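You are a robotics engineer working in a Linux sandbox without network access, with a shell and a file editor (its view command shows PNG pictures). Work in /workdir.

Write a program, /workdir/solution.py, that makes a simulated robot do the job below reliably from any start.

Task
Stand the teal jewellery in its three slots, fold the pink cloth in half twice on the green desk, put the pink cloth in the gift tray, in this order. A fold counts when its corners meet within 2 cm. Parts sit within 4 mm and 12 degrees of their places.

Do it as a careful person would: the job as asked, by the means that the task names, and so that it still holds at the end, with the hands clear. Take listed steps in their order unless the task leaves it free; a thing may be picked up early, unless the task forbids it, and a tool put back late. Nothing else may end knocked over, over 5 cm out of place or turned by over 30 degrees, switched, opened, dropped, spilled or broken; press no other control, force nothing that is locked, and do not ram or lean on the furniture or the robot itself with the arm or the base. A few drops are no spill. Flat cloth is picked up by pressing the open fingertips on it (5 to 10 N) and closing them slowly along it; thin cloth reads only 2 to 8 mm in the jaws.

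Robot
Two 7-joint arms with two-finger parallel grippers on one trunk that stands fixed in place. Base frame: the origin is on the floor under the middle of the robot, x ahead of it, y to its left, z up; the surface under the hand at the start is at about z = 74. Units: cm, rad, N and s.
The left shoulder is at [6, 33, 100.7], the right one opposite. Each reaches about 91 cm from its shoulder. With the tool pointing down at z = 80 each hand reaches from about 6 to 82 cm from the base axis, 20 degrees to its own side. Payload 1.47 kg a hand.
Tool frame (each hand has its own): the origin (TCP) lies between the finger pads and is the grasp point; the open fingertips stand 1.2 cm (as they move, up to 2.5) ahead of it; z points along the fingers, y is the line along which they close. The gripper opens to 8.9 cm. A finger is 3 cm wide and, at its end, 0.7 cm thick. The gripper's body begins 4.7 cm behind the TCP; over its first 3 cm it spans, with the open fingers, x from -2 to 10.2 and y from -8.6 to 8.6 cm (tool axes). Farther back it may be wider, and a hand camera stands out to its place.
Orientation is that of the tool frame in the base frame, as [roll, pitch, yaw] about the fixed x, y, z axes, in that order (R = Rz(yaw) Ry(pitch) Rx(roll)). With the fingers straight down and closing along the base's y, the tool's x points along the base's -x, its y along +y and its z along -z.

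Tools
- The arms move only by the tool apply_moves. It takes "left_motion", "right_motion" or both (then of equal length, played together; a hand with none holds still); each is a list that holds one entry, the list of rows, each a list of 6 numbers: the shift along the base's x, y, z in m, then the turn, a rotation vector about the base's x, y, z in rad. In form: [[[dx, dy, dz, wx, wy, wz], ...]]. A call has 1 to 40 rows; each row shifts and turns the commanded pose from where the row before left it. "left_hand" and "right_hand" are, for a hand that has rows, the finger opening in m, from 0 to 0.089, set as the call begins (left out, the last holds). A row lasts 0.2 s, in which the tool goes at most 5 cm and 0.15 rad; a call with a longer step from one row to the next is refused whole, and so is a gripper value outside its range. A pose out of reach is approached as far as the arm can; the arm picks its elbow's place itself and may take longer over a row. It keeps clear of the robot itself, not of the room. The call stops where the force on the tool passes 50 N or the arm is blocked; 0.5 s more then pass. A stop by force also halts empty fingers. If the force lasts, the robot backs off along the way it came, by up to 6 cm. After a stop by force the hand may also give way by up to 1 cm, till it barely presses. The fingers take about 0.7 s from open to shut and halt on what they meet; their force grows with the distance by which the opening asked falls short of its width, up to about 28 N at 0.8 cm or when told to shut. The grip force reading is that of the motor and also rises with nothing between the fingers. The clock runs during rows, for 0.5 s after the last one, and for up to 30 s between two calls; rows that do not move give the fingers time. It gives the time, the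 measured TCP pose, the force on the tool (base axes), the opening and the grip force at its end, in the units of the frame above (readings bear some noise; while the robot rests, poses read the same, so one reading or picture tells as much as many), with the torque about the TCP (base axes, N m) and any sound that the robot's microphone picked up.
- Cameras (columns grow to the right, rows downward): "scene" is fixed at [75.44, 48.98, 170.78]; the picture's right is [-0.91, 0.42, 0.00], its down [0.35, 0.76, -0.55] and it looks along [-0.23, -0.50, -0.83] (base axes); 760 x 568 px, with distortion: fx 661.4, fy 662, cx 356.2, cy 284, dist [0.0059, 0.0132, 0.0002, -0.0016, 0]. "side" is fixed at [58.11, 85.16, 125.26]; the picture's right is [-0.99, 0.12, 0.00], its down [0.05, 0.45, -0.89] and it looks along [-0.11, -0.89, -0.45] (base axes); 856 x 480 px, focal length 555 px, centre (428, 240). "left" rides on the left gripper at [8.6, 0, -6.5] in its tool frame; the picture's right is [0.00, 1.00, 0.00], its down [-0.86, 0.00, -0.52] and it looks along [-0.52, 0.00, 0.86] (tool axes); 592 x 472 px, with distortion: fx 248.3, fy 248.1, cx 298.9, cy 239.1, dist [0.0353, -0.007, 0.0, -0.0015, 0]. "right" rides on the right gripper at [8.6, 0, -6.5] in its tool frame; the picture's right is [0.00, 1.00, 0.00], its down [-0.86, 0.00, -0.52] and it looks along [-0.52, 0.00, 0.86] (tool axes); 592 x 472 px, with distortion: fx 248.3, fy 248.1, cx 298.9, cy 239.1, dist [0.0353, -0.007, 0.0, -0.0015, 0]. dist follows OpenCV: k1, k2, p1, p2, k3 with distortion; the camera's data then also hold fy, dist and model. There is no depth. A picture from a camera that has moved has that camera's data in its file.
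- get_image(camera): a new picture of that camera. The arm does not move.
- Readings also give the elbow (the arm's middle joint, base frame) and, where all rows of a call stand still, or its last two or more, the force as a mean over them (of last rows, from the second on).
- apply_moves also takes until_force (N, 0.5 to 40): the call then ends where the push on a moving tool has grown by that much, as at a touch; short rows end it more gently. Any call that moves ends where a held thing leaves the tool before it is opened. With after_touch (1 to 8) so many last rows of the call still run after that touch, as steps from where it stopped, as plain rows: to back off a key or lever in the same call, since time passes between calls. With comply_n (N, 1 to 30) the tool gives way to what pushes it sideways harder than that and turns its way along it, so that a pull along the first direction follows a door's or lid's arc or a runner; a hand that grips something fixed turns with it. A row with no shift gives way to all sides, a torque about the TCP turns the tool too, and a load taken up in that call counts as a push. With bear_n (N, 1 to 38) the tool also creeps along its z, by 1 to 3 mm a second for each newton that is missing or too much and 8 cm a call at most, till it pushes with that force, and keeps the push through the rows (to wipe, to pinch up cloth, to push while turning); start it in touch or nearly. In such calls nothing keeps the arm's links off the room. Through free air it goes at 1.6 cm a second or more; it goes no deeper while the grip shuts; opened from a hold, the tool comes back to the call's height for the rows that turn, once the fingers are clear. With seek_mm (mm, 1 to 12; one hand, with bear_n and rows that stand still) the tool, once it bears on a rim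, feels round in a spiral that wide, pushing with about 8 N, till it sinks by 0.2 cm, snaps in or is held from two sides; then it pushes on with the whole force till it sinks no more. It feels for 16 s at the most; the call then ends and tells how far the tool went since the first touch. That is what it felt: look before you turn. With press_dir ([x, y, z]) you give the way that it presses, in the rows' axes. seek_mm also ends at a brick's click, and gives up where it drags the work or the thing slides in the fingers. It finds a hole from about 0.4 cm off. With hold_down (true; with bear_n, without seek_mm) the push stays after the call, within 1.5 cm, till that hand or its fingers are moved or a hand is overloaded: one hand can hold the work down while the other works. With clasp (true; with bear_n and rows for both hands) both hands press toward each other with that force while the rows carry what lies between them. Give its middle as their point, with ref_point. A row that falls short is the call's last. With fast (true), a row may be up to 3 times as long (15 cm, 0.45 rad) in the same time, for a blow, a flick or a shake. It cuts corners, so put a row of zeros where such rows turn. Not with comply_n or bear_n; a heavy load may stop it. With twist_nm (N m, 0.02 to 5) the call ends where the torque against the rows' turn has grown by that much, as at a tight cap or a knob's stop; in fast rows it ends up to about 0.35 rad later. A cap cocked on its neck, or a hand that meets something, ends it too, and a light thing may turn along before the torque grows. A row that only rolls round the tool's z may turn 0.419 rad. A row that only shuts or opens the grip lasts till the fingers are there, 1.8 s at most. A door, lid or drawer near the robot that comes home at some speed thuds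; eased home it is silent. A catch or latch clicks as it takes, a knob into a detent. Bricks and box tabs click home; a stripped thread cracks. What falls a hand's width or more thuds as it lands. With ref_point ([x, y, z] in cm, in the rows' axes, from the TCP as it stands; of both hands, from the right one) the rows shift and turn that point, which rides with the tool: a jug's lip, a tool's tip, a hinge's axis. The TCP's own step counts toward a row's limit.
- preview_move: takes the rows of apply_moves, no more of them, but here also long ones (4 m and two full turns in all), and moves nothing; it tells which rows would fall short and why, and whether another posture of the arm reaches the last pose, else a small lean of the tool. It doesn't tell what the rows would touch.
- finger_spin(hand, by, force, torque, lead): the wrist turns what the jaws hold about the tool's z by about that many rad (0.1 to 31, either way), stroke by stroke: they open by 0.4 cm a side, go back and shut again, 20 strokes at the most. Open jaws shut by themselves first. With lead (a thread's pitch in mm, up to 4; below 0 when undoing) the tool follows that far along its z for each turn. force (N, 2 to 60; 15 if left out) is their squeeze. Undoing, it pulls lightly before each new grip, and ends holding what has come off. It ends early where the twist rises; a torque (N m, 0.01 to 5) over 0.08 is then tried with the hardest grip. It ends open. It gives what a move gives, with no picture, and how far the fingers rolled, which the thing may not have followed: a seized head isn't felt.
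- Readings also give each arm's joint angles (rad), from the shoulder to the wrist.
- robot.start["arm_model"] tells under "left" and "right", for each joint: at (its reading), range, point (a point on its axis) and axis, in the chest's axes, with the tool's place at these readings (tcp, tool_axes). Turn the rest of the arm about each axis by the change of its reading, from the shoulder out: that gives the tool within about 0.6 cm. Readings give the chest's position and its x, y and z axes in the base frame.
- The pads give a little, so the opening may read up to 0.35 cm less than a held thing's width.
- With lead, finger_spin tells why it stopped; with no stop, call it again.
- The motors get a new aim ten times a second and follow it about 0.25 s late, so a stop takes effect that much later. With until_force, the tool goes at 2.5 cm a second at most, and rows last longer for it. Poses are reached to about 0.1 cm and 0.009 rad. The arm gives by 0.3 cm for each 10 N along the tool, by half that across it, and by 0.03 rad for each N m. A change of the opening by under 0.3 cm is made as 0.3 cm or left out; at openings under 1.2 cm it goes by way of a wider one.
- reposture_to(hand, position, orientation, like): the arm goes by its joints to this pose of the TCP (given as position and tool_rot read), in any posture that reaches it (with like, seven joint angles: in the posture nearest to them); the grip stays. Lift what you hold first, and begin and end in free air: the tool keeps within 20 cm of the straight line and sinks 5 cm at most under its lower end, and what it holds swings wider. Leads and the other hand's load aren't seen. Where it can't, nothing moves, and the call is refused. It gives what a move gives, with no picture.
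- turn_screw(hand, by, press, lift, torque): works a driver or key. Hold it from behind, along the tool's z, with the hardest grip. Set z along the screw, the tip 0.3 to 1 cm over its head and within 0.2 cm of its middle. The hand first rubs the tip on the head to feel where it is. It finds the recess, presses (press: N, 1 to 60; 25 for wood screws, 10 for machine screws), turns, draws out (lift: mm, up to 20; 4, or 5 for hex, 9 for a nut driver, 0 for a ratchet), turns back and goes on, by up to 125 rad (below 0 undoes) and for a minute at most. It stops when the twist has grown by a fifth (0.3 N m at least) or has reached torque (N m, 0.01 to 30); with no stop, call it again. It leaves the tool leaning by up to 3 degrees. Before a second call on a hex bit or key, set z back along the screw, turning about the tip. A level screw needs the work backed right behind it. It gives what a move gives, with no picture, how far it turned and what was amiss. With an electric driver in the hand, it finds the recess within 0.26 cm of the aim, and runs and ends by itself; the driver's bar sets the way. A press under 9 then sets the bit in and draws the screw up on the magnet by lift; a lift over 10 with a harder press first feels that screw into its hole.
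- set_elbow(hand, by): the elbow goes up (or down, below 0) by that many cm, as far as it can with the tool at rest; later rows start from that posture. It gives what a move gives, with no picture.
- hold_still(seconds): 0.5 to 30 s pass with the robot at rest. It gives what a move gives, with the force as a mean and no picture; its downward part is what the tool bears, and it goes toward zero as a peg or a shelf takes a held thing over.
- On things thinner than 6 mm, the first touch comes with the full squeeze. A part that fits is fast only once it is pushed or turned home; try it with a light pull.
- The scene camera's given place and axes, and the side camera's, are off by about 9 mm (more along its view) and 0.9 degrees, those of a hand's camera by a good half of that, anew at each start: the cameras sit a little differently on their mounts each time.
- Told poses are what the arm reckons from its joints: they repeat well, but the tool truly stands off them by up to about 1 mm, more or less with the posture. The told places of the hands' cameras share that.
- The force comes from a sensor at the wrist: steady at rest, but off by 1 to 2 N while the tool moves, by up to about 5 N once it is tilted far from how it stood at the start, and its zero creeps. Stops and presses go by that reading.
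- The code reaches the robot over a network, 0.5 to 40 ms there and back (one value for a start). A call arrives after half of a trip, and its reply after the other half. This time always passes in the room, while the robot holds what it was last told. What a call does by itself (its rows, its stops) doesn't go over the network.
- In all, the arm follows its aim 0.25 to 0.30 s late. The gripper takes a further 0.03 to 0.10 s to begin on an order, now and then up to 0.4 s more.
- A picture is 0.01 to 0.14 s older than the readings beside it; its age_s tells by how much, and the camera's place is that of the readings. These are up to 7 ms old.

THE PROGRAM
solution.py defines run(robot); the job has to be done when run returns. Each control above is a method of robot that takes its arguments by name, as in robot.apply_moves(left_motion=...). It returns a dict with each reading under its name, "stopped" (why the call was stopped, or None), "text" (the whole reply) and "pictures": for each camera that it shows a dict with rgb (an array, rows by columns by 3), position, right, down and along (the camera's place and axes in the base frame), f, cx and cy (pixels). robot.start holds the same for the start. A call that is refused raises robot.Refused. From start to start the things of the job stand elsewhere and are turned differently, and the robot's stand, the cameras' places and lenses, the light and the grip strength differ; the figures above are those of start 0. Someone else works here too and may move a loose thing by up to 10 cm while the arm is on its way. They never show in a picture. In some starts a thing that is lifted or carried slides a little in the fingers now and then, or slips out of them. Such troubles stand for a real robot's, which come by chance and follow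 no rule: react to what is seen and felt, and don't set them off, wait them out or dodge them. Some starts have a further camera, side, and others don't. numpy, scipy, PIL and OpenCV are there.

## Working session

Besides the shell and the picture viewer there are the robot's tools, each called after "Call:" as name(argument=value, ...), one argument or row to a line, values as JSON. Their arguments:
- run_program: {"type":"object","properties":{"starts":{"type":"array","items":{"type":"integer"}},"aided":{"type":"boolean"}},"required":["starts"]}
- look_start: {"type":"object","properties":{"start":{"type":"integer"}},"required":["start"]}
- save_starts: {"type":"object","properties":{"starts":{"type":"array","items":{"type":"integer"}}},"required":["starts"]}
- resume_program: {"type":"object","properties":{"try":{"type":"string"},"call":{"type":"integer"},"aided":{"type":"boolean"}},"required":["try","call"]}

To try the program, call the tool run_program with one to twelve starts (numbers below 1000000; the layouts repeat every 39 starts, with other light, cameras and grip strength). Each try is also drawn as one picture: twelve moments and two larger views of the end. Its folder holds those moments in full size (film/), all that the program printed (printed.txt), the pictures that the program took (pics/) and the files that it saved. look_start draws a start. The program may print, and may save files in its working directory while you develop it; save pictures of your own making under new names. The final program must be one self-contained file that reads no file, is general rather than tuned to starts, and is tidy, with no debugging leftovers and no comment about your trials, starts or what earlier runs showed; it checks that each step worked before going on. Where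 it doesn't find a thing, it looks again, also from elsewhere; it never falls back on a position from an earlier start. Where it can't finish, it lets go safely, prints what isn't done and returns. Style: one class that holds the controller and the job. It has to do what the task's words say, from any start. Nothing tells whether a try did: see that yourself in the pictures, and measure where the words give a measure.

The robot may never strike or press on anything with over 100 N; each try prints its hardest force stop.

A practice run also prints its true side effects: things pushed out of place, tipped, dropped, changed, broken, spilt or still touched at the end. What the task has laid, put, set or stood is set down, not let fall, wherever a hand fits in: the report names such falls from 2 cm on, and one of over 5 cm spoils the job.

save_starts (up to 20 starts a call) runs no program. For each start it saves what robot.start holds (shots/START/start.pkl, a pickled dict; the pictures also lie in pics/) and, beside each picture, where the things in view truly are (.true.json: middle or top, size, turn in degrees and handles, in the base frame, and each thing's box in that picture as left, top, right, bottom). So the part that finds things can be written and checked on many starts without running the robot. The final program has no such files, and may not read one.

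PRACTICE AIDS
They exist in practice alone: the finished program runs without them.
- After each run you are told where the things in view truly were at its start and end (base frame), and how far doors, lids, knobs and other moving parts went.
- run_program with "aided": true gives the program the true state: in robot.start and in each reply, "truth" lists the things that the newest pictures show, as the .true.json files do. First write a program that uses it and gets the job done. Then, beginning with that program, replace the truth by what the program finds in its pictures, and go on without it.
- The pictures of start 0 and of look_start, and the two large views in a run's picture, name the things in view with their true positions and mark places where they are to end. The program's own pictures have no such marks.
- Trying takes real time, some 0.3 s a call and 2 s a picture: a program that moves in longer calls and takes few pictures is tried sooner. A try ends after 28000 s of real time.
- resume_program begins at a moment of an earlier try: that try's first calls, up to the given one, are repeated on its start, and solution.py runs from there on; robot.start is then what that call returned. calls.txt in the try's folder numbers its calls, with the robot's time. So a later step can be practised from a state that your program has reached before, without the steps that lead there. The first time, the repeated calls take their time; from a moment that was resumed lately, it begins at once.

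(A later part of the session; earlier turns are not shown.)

View /workdir/view/a.png

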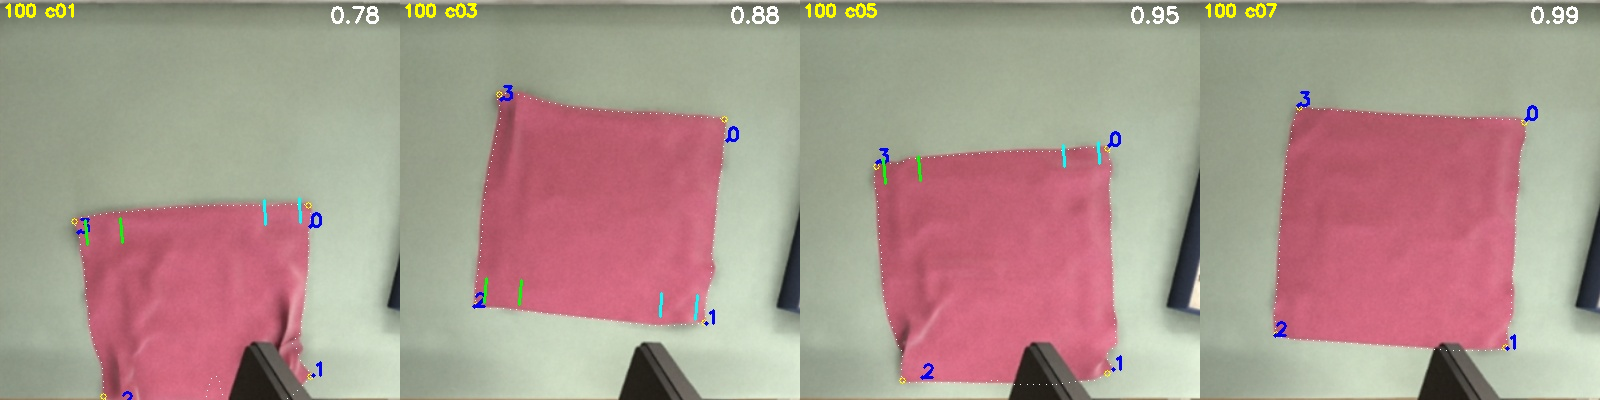

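```bash
cd /workdir; ls dev runs | head -100; wc -l dev/part_*.py; cat dev/build.py
```

```text
dev:
__pycache__
arms.pkl
ba022.pkl
build.py
colstat.py
crop.py
hang.py
jaws.py
job.py
kin.py
lib.py
m.py
montage.py
off.py
old_cloth_033.py
part_cloth.py
part_debug.py
part_head.py
part_jewel.py
part_motion.py
part_tail.py
part_vision.py
reach.py
rows.py
t10.py
t2.py
t3.py
t4.py
t5.py
t6.py
t7.py
t8.py
t9.py
t_ba.py
t_geo.py
t_match.py
t_pack.py
t_plan.py
top.py
tops.py
truth.py
variants.json
vis.py
x1.py
x2.py
x3.py
x4.py
x5.py
x6.py

runs:
003_start0
004_start0
005_start0
006_start0
007_start0
008_start0
009_start0
010_start0
011_start0
012_start0
013_start0
014_start0
015_start0
016_start0
017_start0
018_start0
019_start0
020_start0
021_start0
022_start1
022_start11
022_start14
022_start18
022_start22
022_start24
022_start25
022_start28
022_start3
022_start35
022_start38
022_start9
023_start14
023_start25
023_start3
023_start9
024_start100
024_start101
024_start102
024_start104
024_start105
024_start113
024_start130
024_start131
025_start100
025_start101
025_start104
025_start113
026_start0
  379 dev/part_cloth.py
   81 dev/part_debug.py
  170 dev/part_head.py
  421 dev/part_jewel.py
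  141 dev/part_motion.py
   16 dev/part_tail.py
  242 dev/part_vision.py
 1450 total
#!/usr/bin/env python3
"""build.py final | dev [extra.py]"""
import sys,re
d='/workdir/dev/'
s=''.join(open(d+f'part_{p}.py').read() for p in('head','motion','vision','jewel','cloth','tail'))
if sys.argv[1]=='final':
    s=re.sub(r'^ *self\.note\(.*\)\n','',s,flags=re.M)
    open(d+'job_final.py','w').write(s)
else:
    s+=open(d+'part_debug.py').read()
    open(d+'job.py','w').write(s)
    for f in sys.argv[2:]: s+='\n'+open(f).read()
open('/workdir/solution.py','w').write(s)
```

```bash
cd /workdir; cat dev/part_head.py dev/part_motion.py
```

```text
"""Stand the jewellery in its slots, fold the cloth twice and lay it in the gift tray.

Lengths are in cm and angles in rad, in the base frame unless said otherwise.
The pose of a thing on the desk is (x, y, yaw).
"""
from itertools import permutations

import cv2
import numpy as np
from scipy.ndimage import gaussian_filter1d, minimum_filter1d
from scipy.optimize import least_squares
from scipy.spatial.transform import Rotation

UP = np.array([0.0, 0.0, 1.0])

# The robot.
SIDE = {"left": 1, "right": -1}
SHOULDER = {"left": np.array([6, 33, 100.7]), "right": np.array([6, -33, 100.7])}
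HOME = {"left": np.array([34, 40, 104.0]), "right": np.array([34, -38, 104.0])}
OPEN = 8.9
TIP = 2.5  # from the TCP to the tips of nearly shut fingers
FINGER = 1.5  # half of a finger's width
HAND_HULL = np.array(
    [(11.3, y, z) for y in (-2, 2) for z in (-10.3, -6.3)]
    + [(-5.5, y, z) for y in (-3, 3) for z in (-13, -8)]
    + [(5.3 * np.cos(a), 5.3 * np.sin(a), z) for a in np.arange(8) * np.pi / 4 for z in (-10, -14, -18, -22)]
)
KNUCKLES = np.array([(x, y, z) for x in (-2, 2) for y in (-1, 1) for z in (-3.5, -7.7)])
MOUNT_SPREAD = np.array([0.35, 0.35, 0.7, 0.006, 0.006, 0.006])

# The things, each in its own frame but with heights above the floor.
DESK_Z, REST_Z, INSERT_Z, RIM_Z = 74.0, 76.0, 76.42, 76.8
DESK_HALF, REST_HALF, TRAY_HALF = (25.0, 44.7), (10.5, 3.0), (10.3, 14.0)
SLOT_Y = 9.95
COMPARTMENT = (0, -3.7, 74.4)  # the middle of the tray's free floor
CLOTH = 29.2  # the side of the square cloth
FOLDED = CLOTH / np.array([(1, 1), (1, 2), (2, 2)])  # its width and depth after so many folds
PIECES = {
    "pendant": dict(radius=2.0, width=0.7, stand=(7.4, 0, 76.7), slot=7.38, slot_half=(1.98, 0.41)),
    "ring": dict(radius=1.3, width=1.0, stand=(2.1, 0, 76.5), slot=2.08, slot_half=(1.29, 0.56)),
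    "bangle": dict(radius=3.8, width=2.0, stand=(-5.3, 0, 78.2), slot=-5.52, slot_half=(3.35, 1.06)),
}

# Where the fingertips can take hold of a thing: its thickness there, then points with the tool's facing.
HOLDS = {
    "rest": (6.0, [((0, 0, 74.4), 0), ((0, 0, 74.4), np.pi)]),
    "tray": (0.4, [((x, y, 75.0), facing + flip) for flip in (0, np.pi)
                   for x, y, facing in ((10.1, -4, np.pi / 2), (-10.1, -4, np.pi / 2), (0, -13.8, 0))]),
}

# Outlines: centre, half size, height of a side seen from without and from within, colour step inward.
REDDER, BLUER, DARKER = np.array([1, -1, 0]), np.array([0, -1, 1]), -np.ones(3) / 3
OUTLINES = {
    "desk": [((0, 0), DESK_HALF, None, DESK_Z, -REDDER)],
    "rest": [((0, 0), REST_HALF, DESK_Z + 0.1, REST_Z, REDDER)],
    "tray": [((0, 0), TRAY_HALF, DESK_Z + 0.15, RIM_Z, BLUER)]
    + [((p["slot"], SLOT_Y), p["slot_half"], INSERT_Z, INSERT_Z, DARKER) for p in PIECES.values()],
}

# Looks from above: the height of the plane, then patches of centre, half size and colour.
GREEN = (150, 155, 136)
LOOKS = {
    "rest": (75.5, [((0, 0), (12.5, 5), GREEN), ((0, 0), REST_HALF, (185, 148, 100))]),
    "tray": (INSERT_Z, [((0, 0), (12, 15.7), GREEN), ((0, 0), TRAY_HALF, (78, 85, 105)),
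                        ((0, SLOT_Y), (9.9, 3.7), (205, 192, 170))]
             + [((p["slot"], SLOT_Y), p["slot_half"], (120, 110, 98)) for p in PIECES.values()]),
}


def unit(angle):
    return np.array([np.cos(angle), np.sin(angle), 0.0])


def heading(vector):
    return np.arctan2(vector[1], vector[0])


def wrap(angle):
    return (angle + np.pi) % (2 * np.pi) - np.pi


def turn(rotvec):
    return Rotation.from_rotvec(rotvec).as_matrix()


def at(point, z):
    return np.array([point[0], point[1], z], float)


def place(pose, points):
    """From a thing's frame to the base frame."""
    return np.asarray(points, float) @ turn(UP * pose[2]).T + at(pose, 0)


def unplace(pose, points):
    """From the base frame to a thing's frame."""
    return (np.asarray(points, float) - at(pose, 0)) @ turn(UP * pose[2])


def nearest_facing(axis, facing):
    """The facing next to the given one at which the fingers close along the axis."""
    return facing + wrap(2 * (heading(axis) + np.pi / 2 - facing)) / 2


def gap_to_box(pose, half, points):
    """Level distance from points to the rectangle of that pose and half size."""
    return np.linalg.norm(np.maximum(np.abs(unplace(pose, points)[..., :2]) - half, 0), axis=-1)


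def tool(facing, tilt=0.0, toward=None):
    """Tool axes with the camera on the side `facing` and the fingers swung by `tilt` in the direction `toward`."""
    swing = np.cross(unit(facing if toward is None else toward), UP) * tilt
    return turn(swing) @ turn(UP * facing) @ np.diag([1.0, -1, -1])


def tip_at(opening):
    """From the TCP to the fingertips, which swing back as they open."""
    return np.sqrt(5.5 ** 2 - (opening / 2 - 0.85) ** 2) - 3


def hull(opening):
    """The outermost points of a hand, in the tool frame."""
    return np.r_[HAND_HULL, KNUCKLES * [1, 6.5 + opening / 4, 1]]


def tips_on(point, axes):
    """The tool pose that has the lowest edge of the shut fingertips at a point."""
    return point - axes @ [np.clip(-7.5 * axes[2, 0], -FINGER, FINGER), 0, TIP], axes


def swing_and_facing(axes):
    swing = np.cross(-UP, axes[:, 2])
    size = np.linalg.norm(swing) + 1e-12
    swing *= np.arctan2(size, -axes[2, 2]) / size
    return swing, heading(turn(-swing) @ axes[:, 0])


def bearing(hand, point):
    return heading(point[:2] - SHOULDER[hand][:2])


def spare_reach(hand, position, axes):
    """How much farther the arm could stretch or draw in."""
    to_shoulder = SHOULDER[hand] - (position - 24.7 * axes[:, 2])
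    along = to_shoulder @ axes[:, 2]
    stretch = np.hypot(np.linalg.norm(to_shoulder - along * axes[:, 2]) - 7.6, along)
    return min(64.8 - stretch, np.linalg.norm(to_shoulder) - 26)


def shades(rgb):
    """Redness, blueness and brightness, of which the first two hardly change with the light."""
    red, green, blue = np.moveaxis(np.log(np.asarray(rgb, np.float32) + 5), -1, 0)
    return np.stack([red - green, blue - green, green / 4], -1)


def grow(mask, pixels):
    disc = cv2.getStructuringElement(cv2.MORPH_ELLIPSE, (2 * abs(pixels) + 1,) * 2)
    return (cv2.dilate if pixels > 0 else cv2.erode)(mask.astype(np.uint8), disc) > 0


class Job:
    def __init__(self, robot):
        self.robot = robot
        self.now = dict(robot.start)
        self.mount = {hand: np.zeros(6) for hand in SIDE}
        self.pose = {}
        self.origin = {}
        self.seated = []
        self.todo = ["stand the jewellery in its slots", "fold the cloth twice", "put the cloth in the tray"]

    # ---------------------------------------------------------------- motion

    def call(self, control, **arguments):
        reply = getattr(self.robot, control)(**arguments)
        self.now.update(reply)
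        return reply

    def position(self, hand):
        return np.array(self.now[hand + "_position"], float)

    def axes(self, hand):
        return Rotation.from_euler("xyz", self.now[hand + "_tool_rot"]).as_matrix()

    def opening(self, hand):
        return self.now[hand + "_gripper_width"]

    def force(self, hand):
        return np.array(self.now[hand + "_ft_force"], float)

    def spare_room(self, position, axes, opening):
        """How far the hand stays from the wall behind the desk and from the sill that stands out of it."""
        if "desk" not in self.pose:
            return np.full(np.shape(position)[:-1], np.inf)
        points = position[..., None, :] + hull(opening) @ np.swapaxes(axes, -1, -2)
        wall = self.pose["desk"][0] + DESK_HALF[0] - np.interp(points[..., 2], [89, 93], [0.3, 6.2])
        return (wall - points[..., 0]).min(-1)

    def spare(self, hand, position, axes, opening=OPEN, rise=0.0):
        """The least that the arm's reach and the room leave over, at a pose and on the way up from it."""
        if abs(wrap(swing_and_facing(axes)[1] - bearing(hand, position))) > 2.6:
            return -np.inf
        return min(min(spare_reach(hand, p, axes), self.spare_room(p, axes, opening))
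                   for p in (position, position + rise * UP))

    def waypoints(self, hand, path):
        """A path as rows of position, swing and facing, turning so that the wrist stays within its range."""
        position, (swing, facing) = self.position(hand), swing_and_facing(self.axes(hand))
        wound = bearing(hand, position) + SIDE[hand] * self.now[hand + "_joint angles"][6]
        keys = [np.r_[position, swing, wound + wrap(facing - wound)]]
        for position, axes in path:
            if axes is None:
                keys.append(np.r_[position, keys[-1][3:]])
            else:
                swing, facing = swing_and_facing(axes)
                straight = bearing(hand, position)
                keys.append(np.r_[position, swing, straight + wrap(facing - straight)])
        return np.array(keys)

    def rows(self, paths, step, width):
        """Rows of equal number for the hands, bent away from the wall where they would come too near it."""
        keys = {hand: self.waypoints(hand, path) for hand, path in paths.items()}
        rows = {hand: [] for hand in paths}
        for leg in range(len(next(iter(paths.values())))):
            count = max(max(np.linalg.norm(k[leg + 1, :3] - k[leg, :3]) / step,
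                            np.linalg.norm(k[leg + 1, 3:] - k[leg, 3:]) / 0.13) for k in keys.values())
            count = max(int(np.ceil(count)), 1)
            while True:
                steps = {}
                for hand, k in keys.items():
                    line = np.linspace(k[leg], k[leg + 1], count + 1)
                    turns = Rotation.from_rotvec(line[:, 3:6]) * Rotation.from_rotvec(line[:, 6:] * UP)
                    first = 1 if leg == 0 else 0
                    spare = self.spare_room(line[:, :3], turns.as_matrix() * [1, -1, -1], max(self.opening(hand), width))
                    line[first:, 0] += np.minimum(spare[first:] - 0.7, 0)
                    steps[hand] = np.c_[np.diff(line[:, :3], axis=0) / 100, (turns[1:] * turns[:-1].inv()).as_rotvec()]
                if all(np.linalg.norm(s.reshape(-1, 2, 3), axis=2).max(0) @ [0, 1] < 0.148
                       and np.linalg.norm(s[:, :3], axis=1).max() < 0.049 for s in steps.values()) or count > 200:
                    break
                count += 1
            for hand in rows:
                rows[hand] += steps[hand].tolist()
        return rows

    def move(self, paths, step=4.5, width=None, **options):
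        """Move hands along paths of (position, axes or None); true if nothing stopped them."""
        rows = self.rows(paths, step, width or 0)
        for first in range(0, len(next(iter(rows.values()))), 40):
            arguments = dict(options)
            for hand in rows:
                arguments[hand + "_motion"] = [rows[hand][first:first + 40]]
                if width is not None:
                    arguments[hand + "_hand"] = width / 100
            if self.call("apply_moves", **arguments)["stopped"]:
                return False
        return True

    def go(self, hand, *path, **options):
        return self.move({hand: path}, **options)

    def shift(self, hand, by, **options):
        return self.go(hand, (self.position(hand) + by, None), **options)

    def grip(self, hands, width, rows=3, **options):
        for hand in hands:
            options[hand + "_motion"] = [[[0.0] * 6] * rows]
            if width is not None:
                options[hand + "_hand"] = width / 100
        self.call("apply_moves", **options)

    def arrived(self, hand, position, within=0.5):
        return np.linalg.norm(self.position(hand) - position) < within

    def travel(self, goals, height=None, **options):
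        """Bring hands to (position, axes) by way of a safe height, or of the higher end."""
        paths = {}
        for hand, (position, axes) in goals.items():
            here = self.position(hand)
            floor = max(here[2], position[2]) if height is None else height
            paths[hand] = [(at(here, max(here[2], min(floor, 90))), None),
                           (at(position, max(position[2], min(floor, 90))), axes), (position, axes)]
        self.move(paths, **options)
        return all(self.arrived(hand, goal[0]) for hand, goal in goals.items())

    def unwind(self, hand, position, axes):
        """Go by the joints to a pose in free air, in the posture with the elbow up and no twist in the arm."""
        straight, side = bearing(hand, position), SIDE[hand]
        like = [-side * straight, 0, 0, 2, 0, 1, side * wrap(swing_and_facing(axes)[1] - straight)]
        try:
            self.call("reposture_to", hand=hand, position=position.tolist(), like=like,
                      orientation=Rotation.from_matrix(axes).as_euler("xyz").tolist())
        except self.robot.Refused:
            self.go(hand, (position, axes))

    def twisted(self, hand):
        joints = self.now[hand + "_joint angles"]
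        return abs(joints[2]) > 0.8 or abs(joints[4]) > 1.5 or joints[5] < 0

    def go_home(self, *hands):
        if hands:
            self.travel({hand: (HOME[hand], tool(0)) for hand in hands})
        for hand in hands:
            if self.twisted(hand) or not self.arrived(hand, HOME[hand]):
                self.unwind(hand, HOME[hand], tool(0))

    def viewpoint(self, hand, target, facing, distance):
        """A pose whose fingers point at the target from that distance, as upright as reach and room allow."""
        toward = bearing(hand, target)
        options = [tool(facing, tilt, toward) for tilt in np.radians(np.arange(0, 51, 5))]
        axes = max(options, key=lambda a: min(self.spare(hand, target - distance * a[:, 2], a), 2.5))
        return target - distance * axes[:, 2], axes
```

```bash
cd /workdir; cat dev/part_vision.py
```

```text
    # -------------------------------------------------------------- pictures

    def picture(self, hand):
        return self.view(hand, self.call("get_image", camera=hand)["pictures"][hand])

    def view(self, hand, shot):
        """A hand camera's picture with its lens, its colour masks and the part that the fingers leave free."""
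        rgb = np.asarray(shot["rgb"], np.float32)
        red, blue, _ = np.moveaxis(shades(cv2.GaussianBlur(rgb, (0, 0), 0.8)), -1, 0)
        view = dict(hand=hand, rgb=rgb, position=np.array(shot["position"]), lens=shot.get("dist", np.zeros(5)),
                    axes=Rotation.from_matrix([shot["right"], shot["down"], shot["along"]]).as_matrix(),
                    focal=np.array([shot["f"], shot.get("fy", shot["f"])]), centre=np.array([shot["cx"], shot["cy"]]),
                    teal=red < -0.3, pink=(red > 0.2) & (red + 2 * blue > 0.15),
                    green=(abs(red + 0.06) < 0.15) & (abs(blue + 0.14) < 0.14) & (rgb[..., 1] > 50))
        free = np.zeros(rgb.shape[:2], np.uint8)
        free[1:int(0.85 * len(free)), 1:-1] = 1
        gap = self.opening(hand) / 2
        tip = tip_at(2 * gap) + 0.55
        finger = [(gap - 0.5, tip), (gap + 1.3, tip), (gap - 0.5, -5), (gap / 2 + 7, -5), (gap / 2 + 5, -2.5)]
        for side in (-1, 1):
            corners = np.array([(x, side * y, z) for x in (-2, 2) for y, z in finger])
            pixels = self.project(view, self.position(hand) + corners @ self.axes(hand).T)
            cv2.fillConvexPoly(free, cv2.convexHull(pixels[pixels[:, 1] > 0].astype(np.int32)), 0)
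        view["free"] = free > 0
        view["bare"] = view["free"] & ~grow(view["teal"] | view["pink"], 2)
        return view

    def camera(self, view, mount=None):
        """Place and axes of the camera, corrected for how it sits on its mount."""
        mount = self.mount[view["hand"]] if mount is None else mount
        return view["position"] + mount[:3] @ view["axes"], turn(mount[3:]).T @ view["axes"]

    def project(self, view, points, mount=None):
        eye, axes = self.camera(view, mount)
        local = (points - eye) @ axes.T
        x, y = np.moveaxis(local[..., :2] / np.maximum(local[..., 2:], 1e-3), -1, 0)
        k1, k2, p1, p2, k3 = view["lens"]
        r = np.minimum(x * x + y * y, 3)
        gain = 1 + r * (k1 + r * (k2 + r * k3))
        bent = np.stack([x * gain + 2 * p1 * x * y + p2 * (r + 2 * x * x),
                         y * gain + 2 * p2 * x * y + p1 * (r + 2 * y * y)], -1)
        return np.where((r < 3)[..., None], bent * view["focal"] + view["centre"], -999)

    @staticmethod
    def sample(image, pixels):
        """Colours or mask values at a two-dimensional array of pixel positions."""
        values = cv2.remap(image.astype(np.float32), pixels.astype(np.float32), None, cv2.INTER_LINEAR)
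        return values > 0.5 if image.dtype == bool else values

    def from_above(self, view, low, high, cell, z, *layers):
        """A grid of points at height z, and layers of the picture as they look there."""
        xs, ys = np.arange(low[0], high[0], cell), np.arange(low[1], high[1], cell)
        grid = np.stack(np.meshgrid(xs, ys, [z], indexing="ij"), -1)[:, :, 0]
        pixels = self.project(view, grid)
        return [grid] + [self.sample(view[layer], pixels) for layer in layers]

    def on_desk(self, points, margin=0.0):
        return (np.abs(unplace(self.pose["desk"], points)[..., :2]) < np.array(DESK_HALF) - margin).all(-1)

    def match(self, view, name, centre, span, yaws, cell):
        """The pose near `centre` at which the thing's looks correlate best with the picture, and how well."""
        z, patches = LOOKS[name]
        radius = np.hypot(*patches[0][1])
        low, high = centre[:2] - span - radius, centre[:2] + span + radius
        grid, rgb, seen = self.from_above(view, low, high, cell, z, "rgb", "bare")
        seen = (seen & self.on_desk(grid)).astype(np.float32)
        image = shades(rgb) * seen[..., None]
        half = int(radius / cell)
        window = grid[:2 * half + 1, :2 * half + 1] - grid[half, half]

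        def slide(layer, stencil):
            return cv2.matchTemplate(np.ascontiguousarray(layer), stencil.astype(np.float32), cv2.TM_CCORR)

        best = (None, -1.0)
        for yaw in yaws:
            local = (window @ turn(UP * yaw))[..., :2]
            looks, inside = np.zeros(window.shape), np.zeros(window.shape[:2])
            for middle, size, colour in patches:
                patch = (np.abs(local - middle) < size).all(-1)
                looks[patch], inside[patch] = shades(colour), 1
            count = slide(seen, inside) + 1
            image_sum = np.array([slide(image[..., k], inside) for k in range(3)])
            looks_sum = np.array([slide(seen, looks[..., k]) for k in range(3)])
            shared = slide(image, looks) - (image_sum * looks_sum).sum(0) / count
            image_spread = slide((image ** 2).sum(-1), inside) - (image_sum ** 2).sum(0) / count
            looks_spread = slide(seen, (looks ** 2).sum(-1)) - (looks_sum ** 2).sum(0) / count
            spread = np.sqrt(np.abs(np.maximum(image_spread, looks_spread / 4) * looks_spread)) + 1e-2
            score = shared / spread * np.minimum(count / inside.sum() / 0.6, 1)
            i, j = np.unravel_index(np.argmax(score), score.shape)
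            if score[i, j] > best[1]:
                best = (np.r_[grid[i + half, j + half, :2], yaw], score[i, j])
        return best

    def edges(self, view, name, pose, reach):
        """Where the picture shows the points of a thing's outline, looked for within `reach` of that pose."""
        eye = unplace(pose, self.camera(view)[0])
        model = []
        for middle, half, z_without, z_within, step in OUTLINES[name]:
            for k in range(4):
                out, along = unit(k * np.pi / 2), unit((k + 1) * np.pi / 2)
                depth, length = half[k % 2], half[1 - k % 2]
                z = z_without if (eye - at(middle, 0)) @ out > depth else z_within
                if z is not None:
                    offsets = np.linspace(-0.85, 0.85, int(np.clip(4 * length, 1, 24)) + 2)[1:-1] * length
                    model += [np.r_[at(middle, z) + depth * out + o * along, out, step, depth] for o in offsets]
        local, out, step, depth = np.split(np.array(model), [3, 6, 9], axis=1)
        points, out = place(pose, local), out @ turn(UP * pose[2]).T
        pixels = self.project(view, points)
        along = self.project(view, points + 0.05 * np.cross(UP, out)) - pixels
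        along /= np.linalg.norm(along, axis=1, keepdims=True) + 1e-9
        across = along[:, ::-1] * [-1, 1]
        scale = (across * (self.project(view, points + 0.05 * out) - pixels)).sum(1, keepdims=True) / 0.05
        across *= np.sign(scale)
        offsets = np.arange(-24, 24.1, 0.5)
        near = np.abs(offsets) <= np.maximum(np.minimum(reach, depth) * np.abs(scale), 2)
        scan = pixels[:, None] + offsets[:, None] * across[:, None]
        colours = np.mean([self.sample(view["rgb"], scan + k * along[:, None]) for k in (-1.5, -0.5, 0.5, 1.5)], 0)
        slope = -2 * gaussian_filter1d((colours * step[:, None]).sum(-1), 1.6, axis=1, order=1)
        peak = np.argmax(np.where(near, slope, -np.inf), 1).clip(1, len(offsets) - 2)
        before, top, after = (slope[np.arange(len(peak)), peak + k] for k in (-1, 0, 1))
        offset = offsets[peak] + 0.25 * (before - after) / np.minimum(before - 2 * top + after, -1e-6)
        visible = (self.sample(view["bare"], scan) | ~near).all(1)
        found = visible & (top > 2) & (top >= before) & (top >= after)
        return dict(view=view, name=name, local=local[found], across=across[found], visible=visible.sum(),
                    pixels=(pixels + offset[:, None] * across)[found])

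    def misfit(self, edges, pose, mount=None):
        pixels = self.project(edges["view"], place(pose, edges["local"]), mount)
        return ((pixels - edges["pixels"]) * edges["across"]).sum(1)

    def fit(self, view, name, pose, reaches=(0.8, 0.4, 0.2), share=0.55):
        """The thing's pose from its edges in one picture, or None if too few of them agree."""
        for reach in reaches:
            edges, start = self.edges(view, name, pose, reach), pose
            if len(edges["local"]) < 12:
                return None
            pose = least_squares(lambda p: np.r_[self.misfit(edges, p), (p - start) * [1, 1, 10]], start,
                                 loss="cauchy").x
        return pose if (np.abs(self.misfit(edges, pose)) < 1.5).sum() > share * edges["visible"] else None

    def search(self, view, name):
        """The thing's pose anywhere on the desk, or None."""
        yaws = np.radians(np.arange(0, 360 if name == "tray" else 180, 6))
        pose, score = self.match(view, name, self.pose["desk"], np.array(DESK_HALF), yaws, 0.5)
        if score < 0.6:
            return None
        pose = self.match(view, name, pose, 1.5, pose[2] + np.radians([-4, -2, 0, 2, 4]), 0.25)[0]
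        pose = self.fit(view, name, pose, share=0.3)
        if pose is not None and name == "rest":
            flipped = pose + [0, 0, np.pi]
            if name in self.pose:
                return pose if np.cos(pose[2] - self.pose[name][2]) > 0 else flipped
            return max(pose, flipped, key=lambda p: sum(self.likeness(view, n, *self.stand(n, p)) for n in PIECES))
        return pose

    def find_desk(self, views):
        """The desk's pose, from where its front part parts green from the rest best, then from its edges."""
        cell, border, votes = 0.5, 12, 0
        for view in views:
            grid, green, bare = self.from_above(view, (8, -95), (95, 75), cell, DESK_Z, "green", "bare")
            votes = votes + np.where(green, 1.0, -1.0) * bare
        front = np.ones((2 * border, int(2 * DESK_HALF[1] / cell)), np.float32)
        stencil = np.pad(front, ((border, 0), (border, border)), constant_values=-1)
        score = cv2.matchTemplate(np.sign(votes).astype(np.float32), stencil, cv2.TM_CCORR)
        i, j = np.unravel_index(np.argmax(score), score.shape)
        pose = np.r_[grid[i + border, j + border, :2] + DESK_HALF, 0]
        fits = [self.fit(view, "desk", pose, (2, 0.8, 0.4), 0.3) for view in views]
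        fits = [fit for fit in fits if fit is not None]
        return np.mean(fits, 0) if fits else None

    def calibrate(self, views):
        """Fit the camera mounts and the poses of desk, rest and tray to all pictures together."""
        names, sightings = list(OUTLINES), []
        for view in views:
            for name in names:
                pose = self.pose[name]
                if name != "desk":
                    pose, score = self.match(view, name, pose, 2.5, pose[2] + np.radians([-2, 0, 2]), 0.25)
                    if score < 0.55:
                        continue
                pose = self.fit(view, name, pose, (2, 0.8, 0.4) if name == "desk" else (0.8, 0.4, 0.2), 0.3)
                if pose is not None:
                    sightings.append(self.edges(view, name, pose, 0.25))

        def unpack(x):
            return dict(zip(SIDE, x[:12].reshape(2, 6))), dict(zip(names, x[12:].reshape(-1, 3)))

        def misfits(x):
            mounts, poses = unpack(x)
            return np.concatenate([mount / MOUNT_SPREAD for mount in mounts.values()]
                                  + [self.misfit(e, poses[e["name"]], mounts[e["view"]["hand"]]) for e in sightings])

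        x = np.concatenate([*self.mount.values(), *(self.pose[name] for name in names)])
        for loss in ("soft_l1", "cauchy"):
            x = least_squares(misfits, x, loss=loss, f_scale=0.8, x_scale="jac", max_nfev=40).x
            self.mount, self.pose = unpack(x)
            sightings = [self.edges(e["view"], e["name"], self.pose[e["name"]], 0.25) for e in sightings]

    def overview(self, hand, y):
        return np.array([self.pose["desk"][0] - 15, y, 104.5]), tool(0, np.radians(25))

    def locate(self, name, hand):
        """Find the rest or the tray anew: from above its last place, then from across the desk."""
        middle = self.pose["desk"][1]
        poses = [self.overview(hand, middle + SIDE[hand] * y) for y in (20, 5, 32)]
        if name in self.pose:
            target = at(self.pose[name], DESK_Z)
            poses.insert(0, self.viewpoint(hand, target, bearing(hand, target), 24))
        for goal in poses:
            self.travel({hand: goal})
            pose = self.search(self.picture(hand), name)
            if pose is not None:
                self.pose[name] = pose
                return
        raise RuntimeError(f"the {name} was not found")

    def survey(self):
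        """Find the desk, the rest and the tray, and learn how the hand cameras sit on their mounts."""
        views = [self.view(hand, self.now["pictures"][hand]) for hand in SIDE]
        for hand in SIDE:
            self.unwind(hand, np.array([36, 22 * SIDE[hand], 105.0]), tool(0, np.radians(20)))
            views.append(self.picture(hand))
        desk = self.find_desk(views)
        if desk is None:
            raise RuntimeError("the desk was not found")
        self.pose["desk"] = desk
        things = {"left": "rest", "right": "tray"}
        self.travel({hand: self.overview(hand, desk[1] + 22 * SIDE[hand]) for hand in SIDE})
        for hand, name in things.items():
            views.append(self.picture(hand))
            pose = self.search(views[-1], name)
            if pose is None:
                self.locate(name, hand)
            else:
                self.pose[name] = pose
        for facing in (-1.3, 1.3):
            self.travel({hand: self.viewpoint(hand, at(self.pose[name], REST_Z), facing, 17)
                         for hand, name in things.items()})
            views += [self.picture(hand) for hand in SIDE]
        self.calibrate(views)
        self.origin = dict(self.pose)
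```

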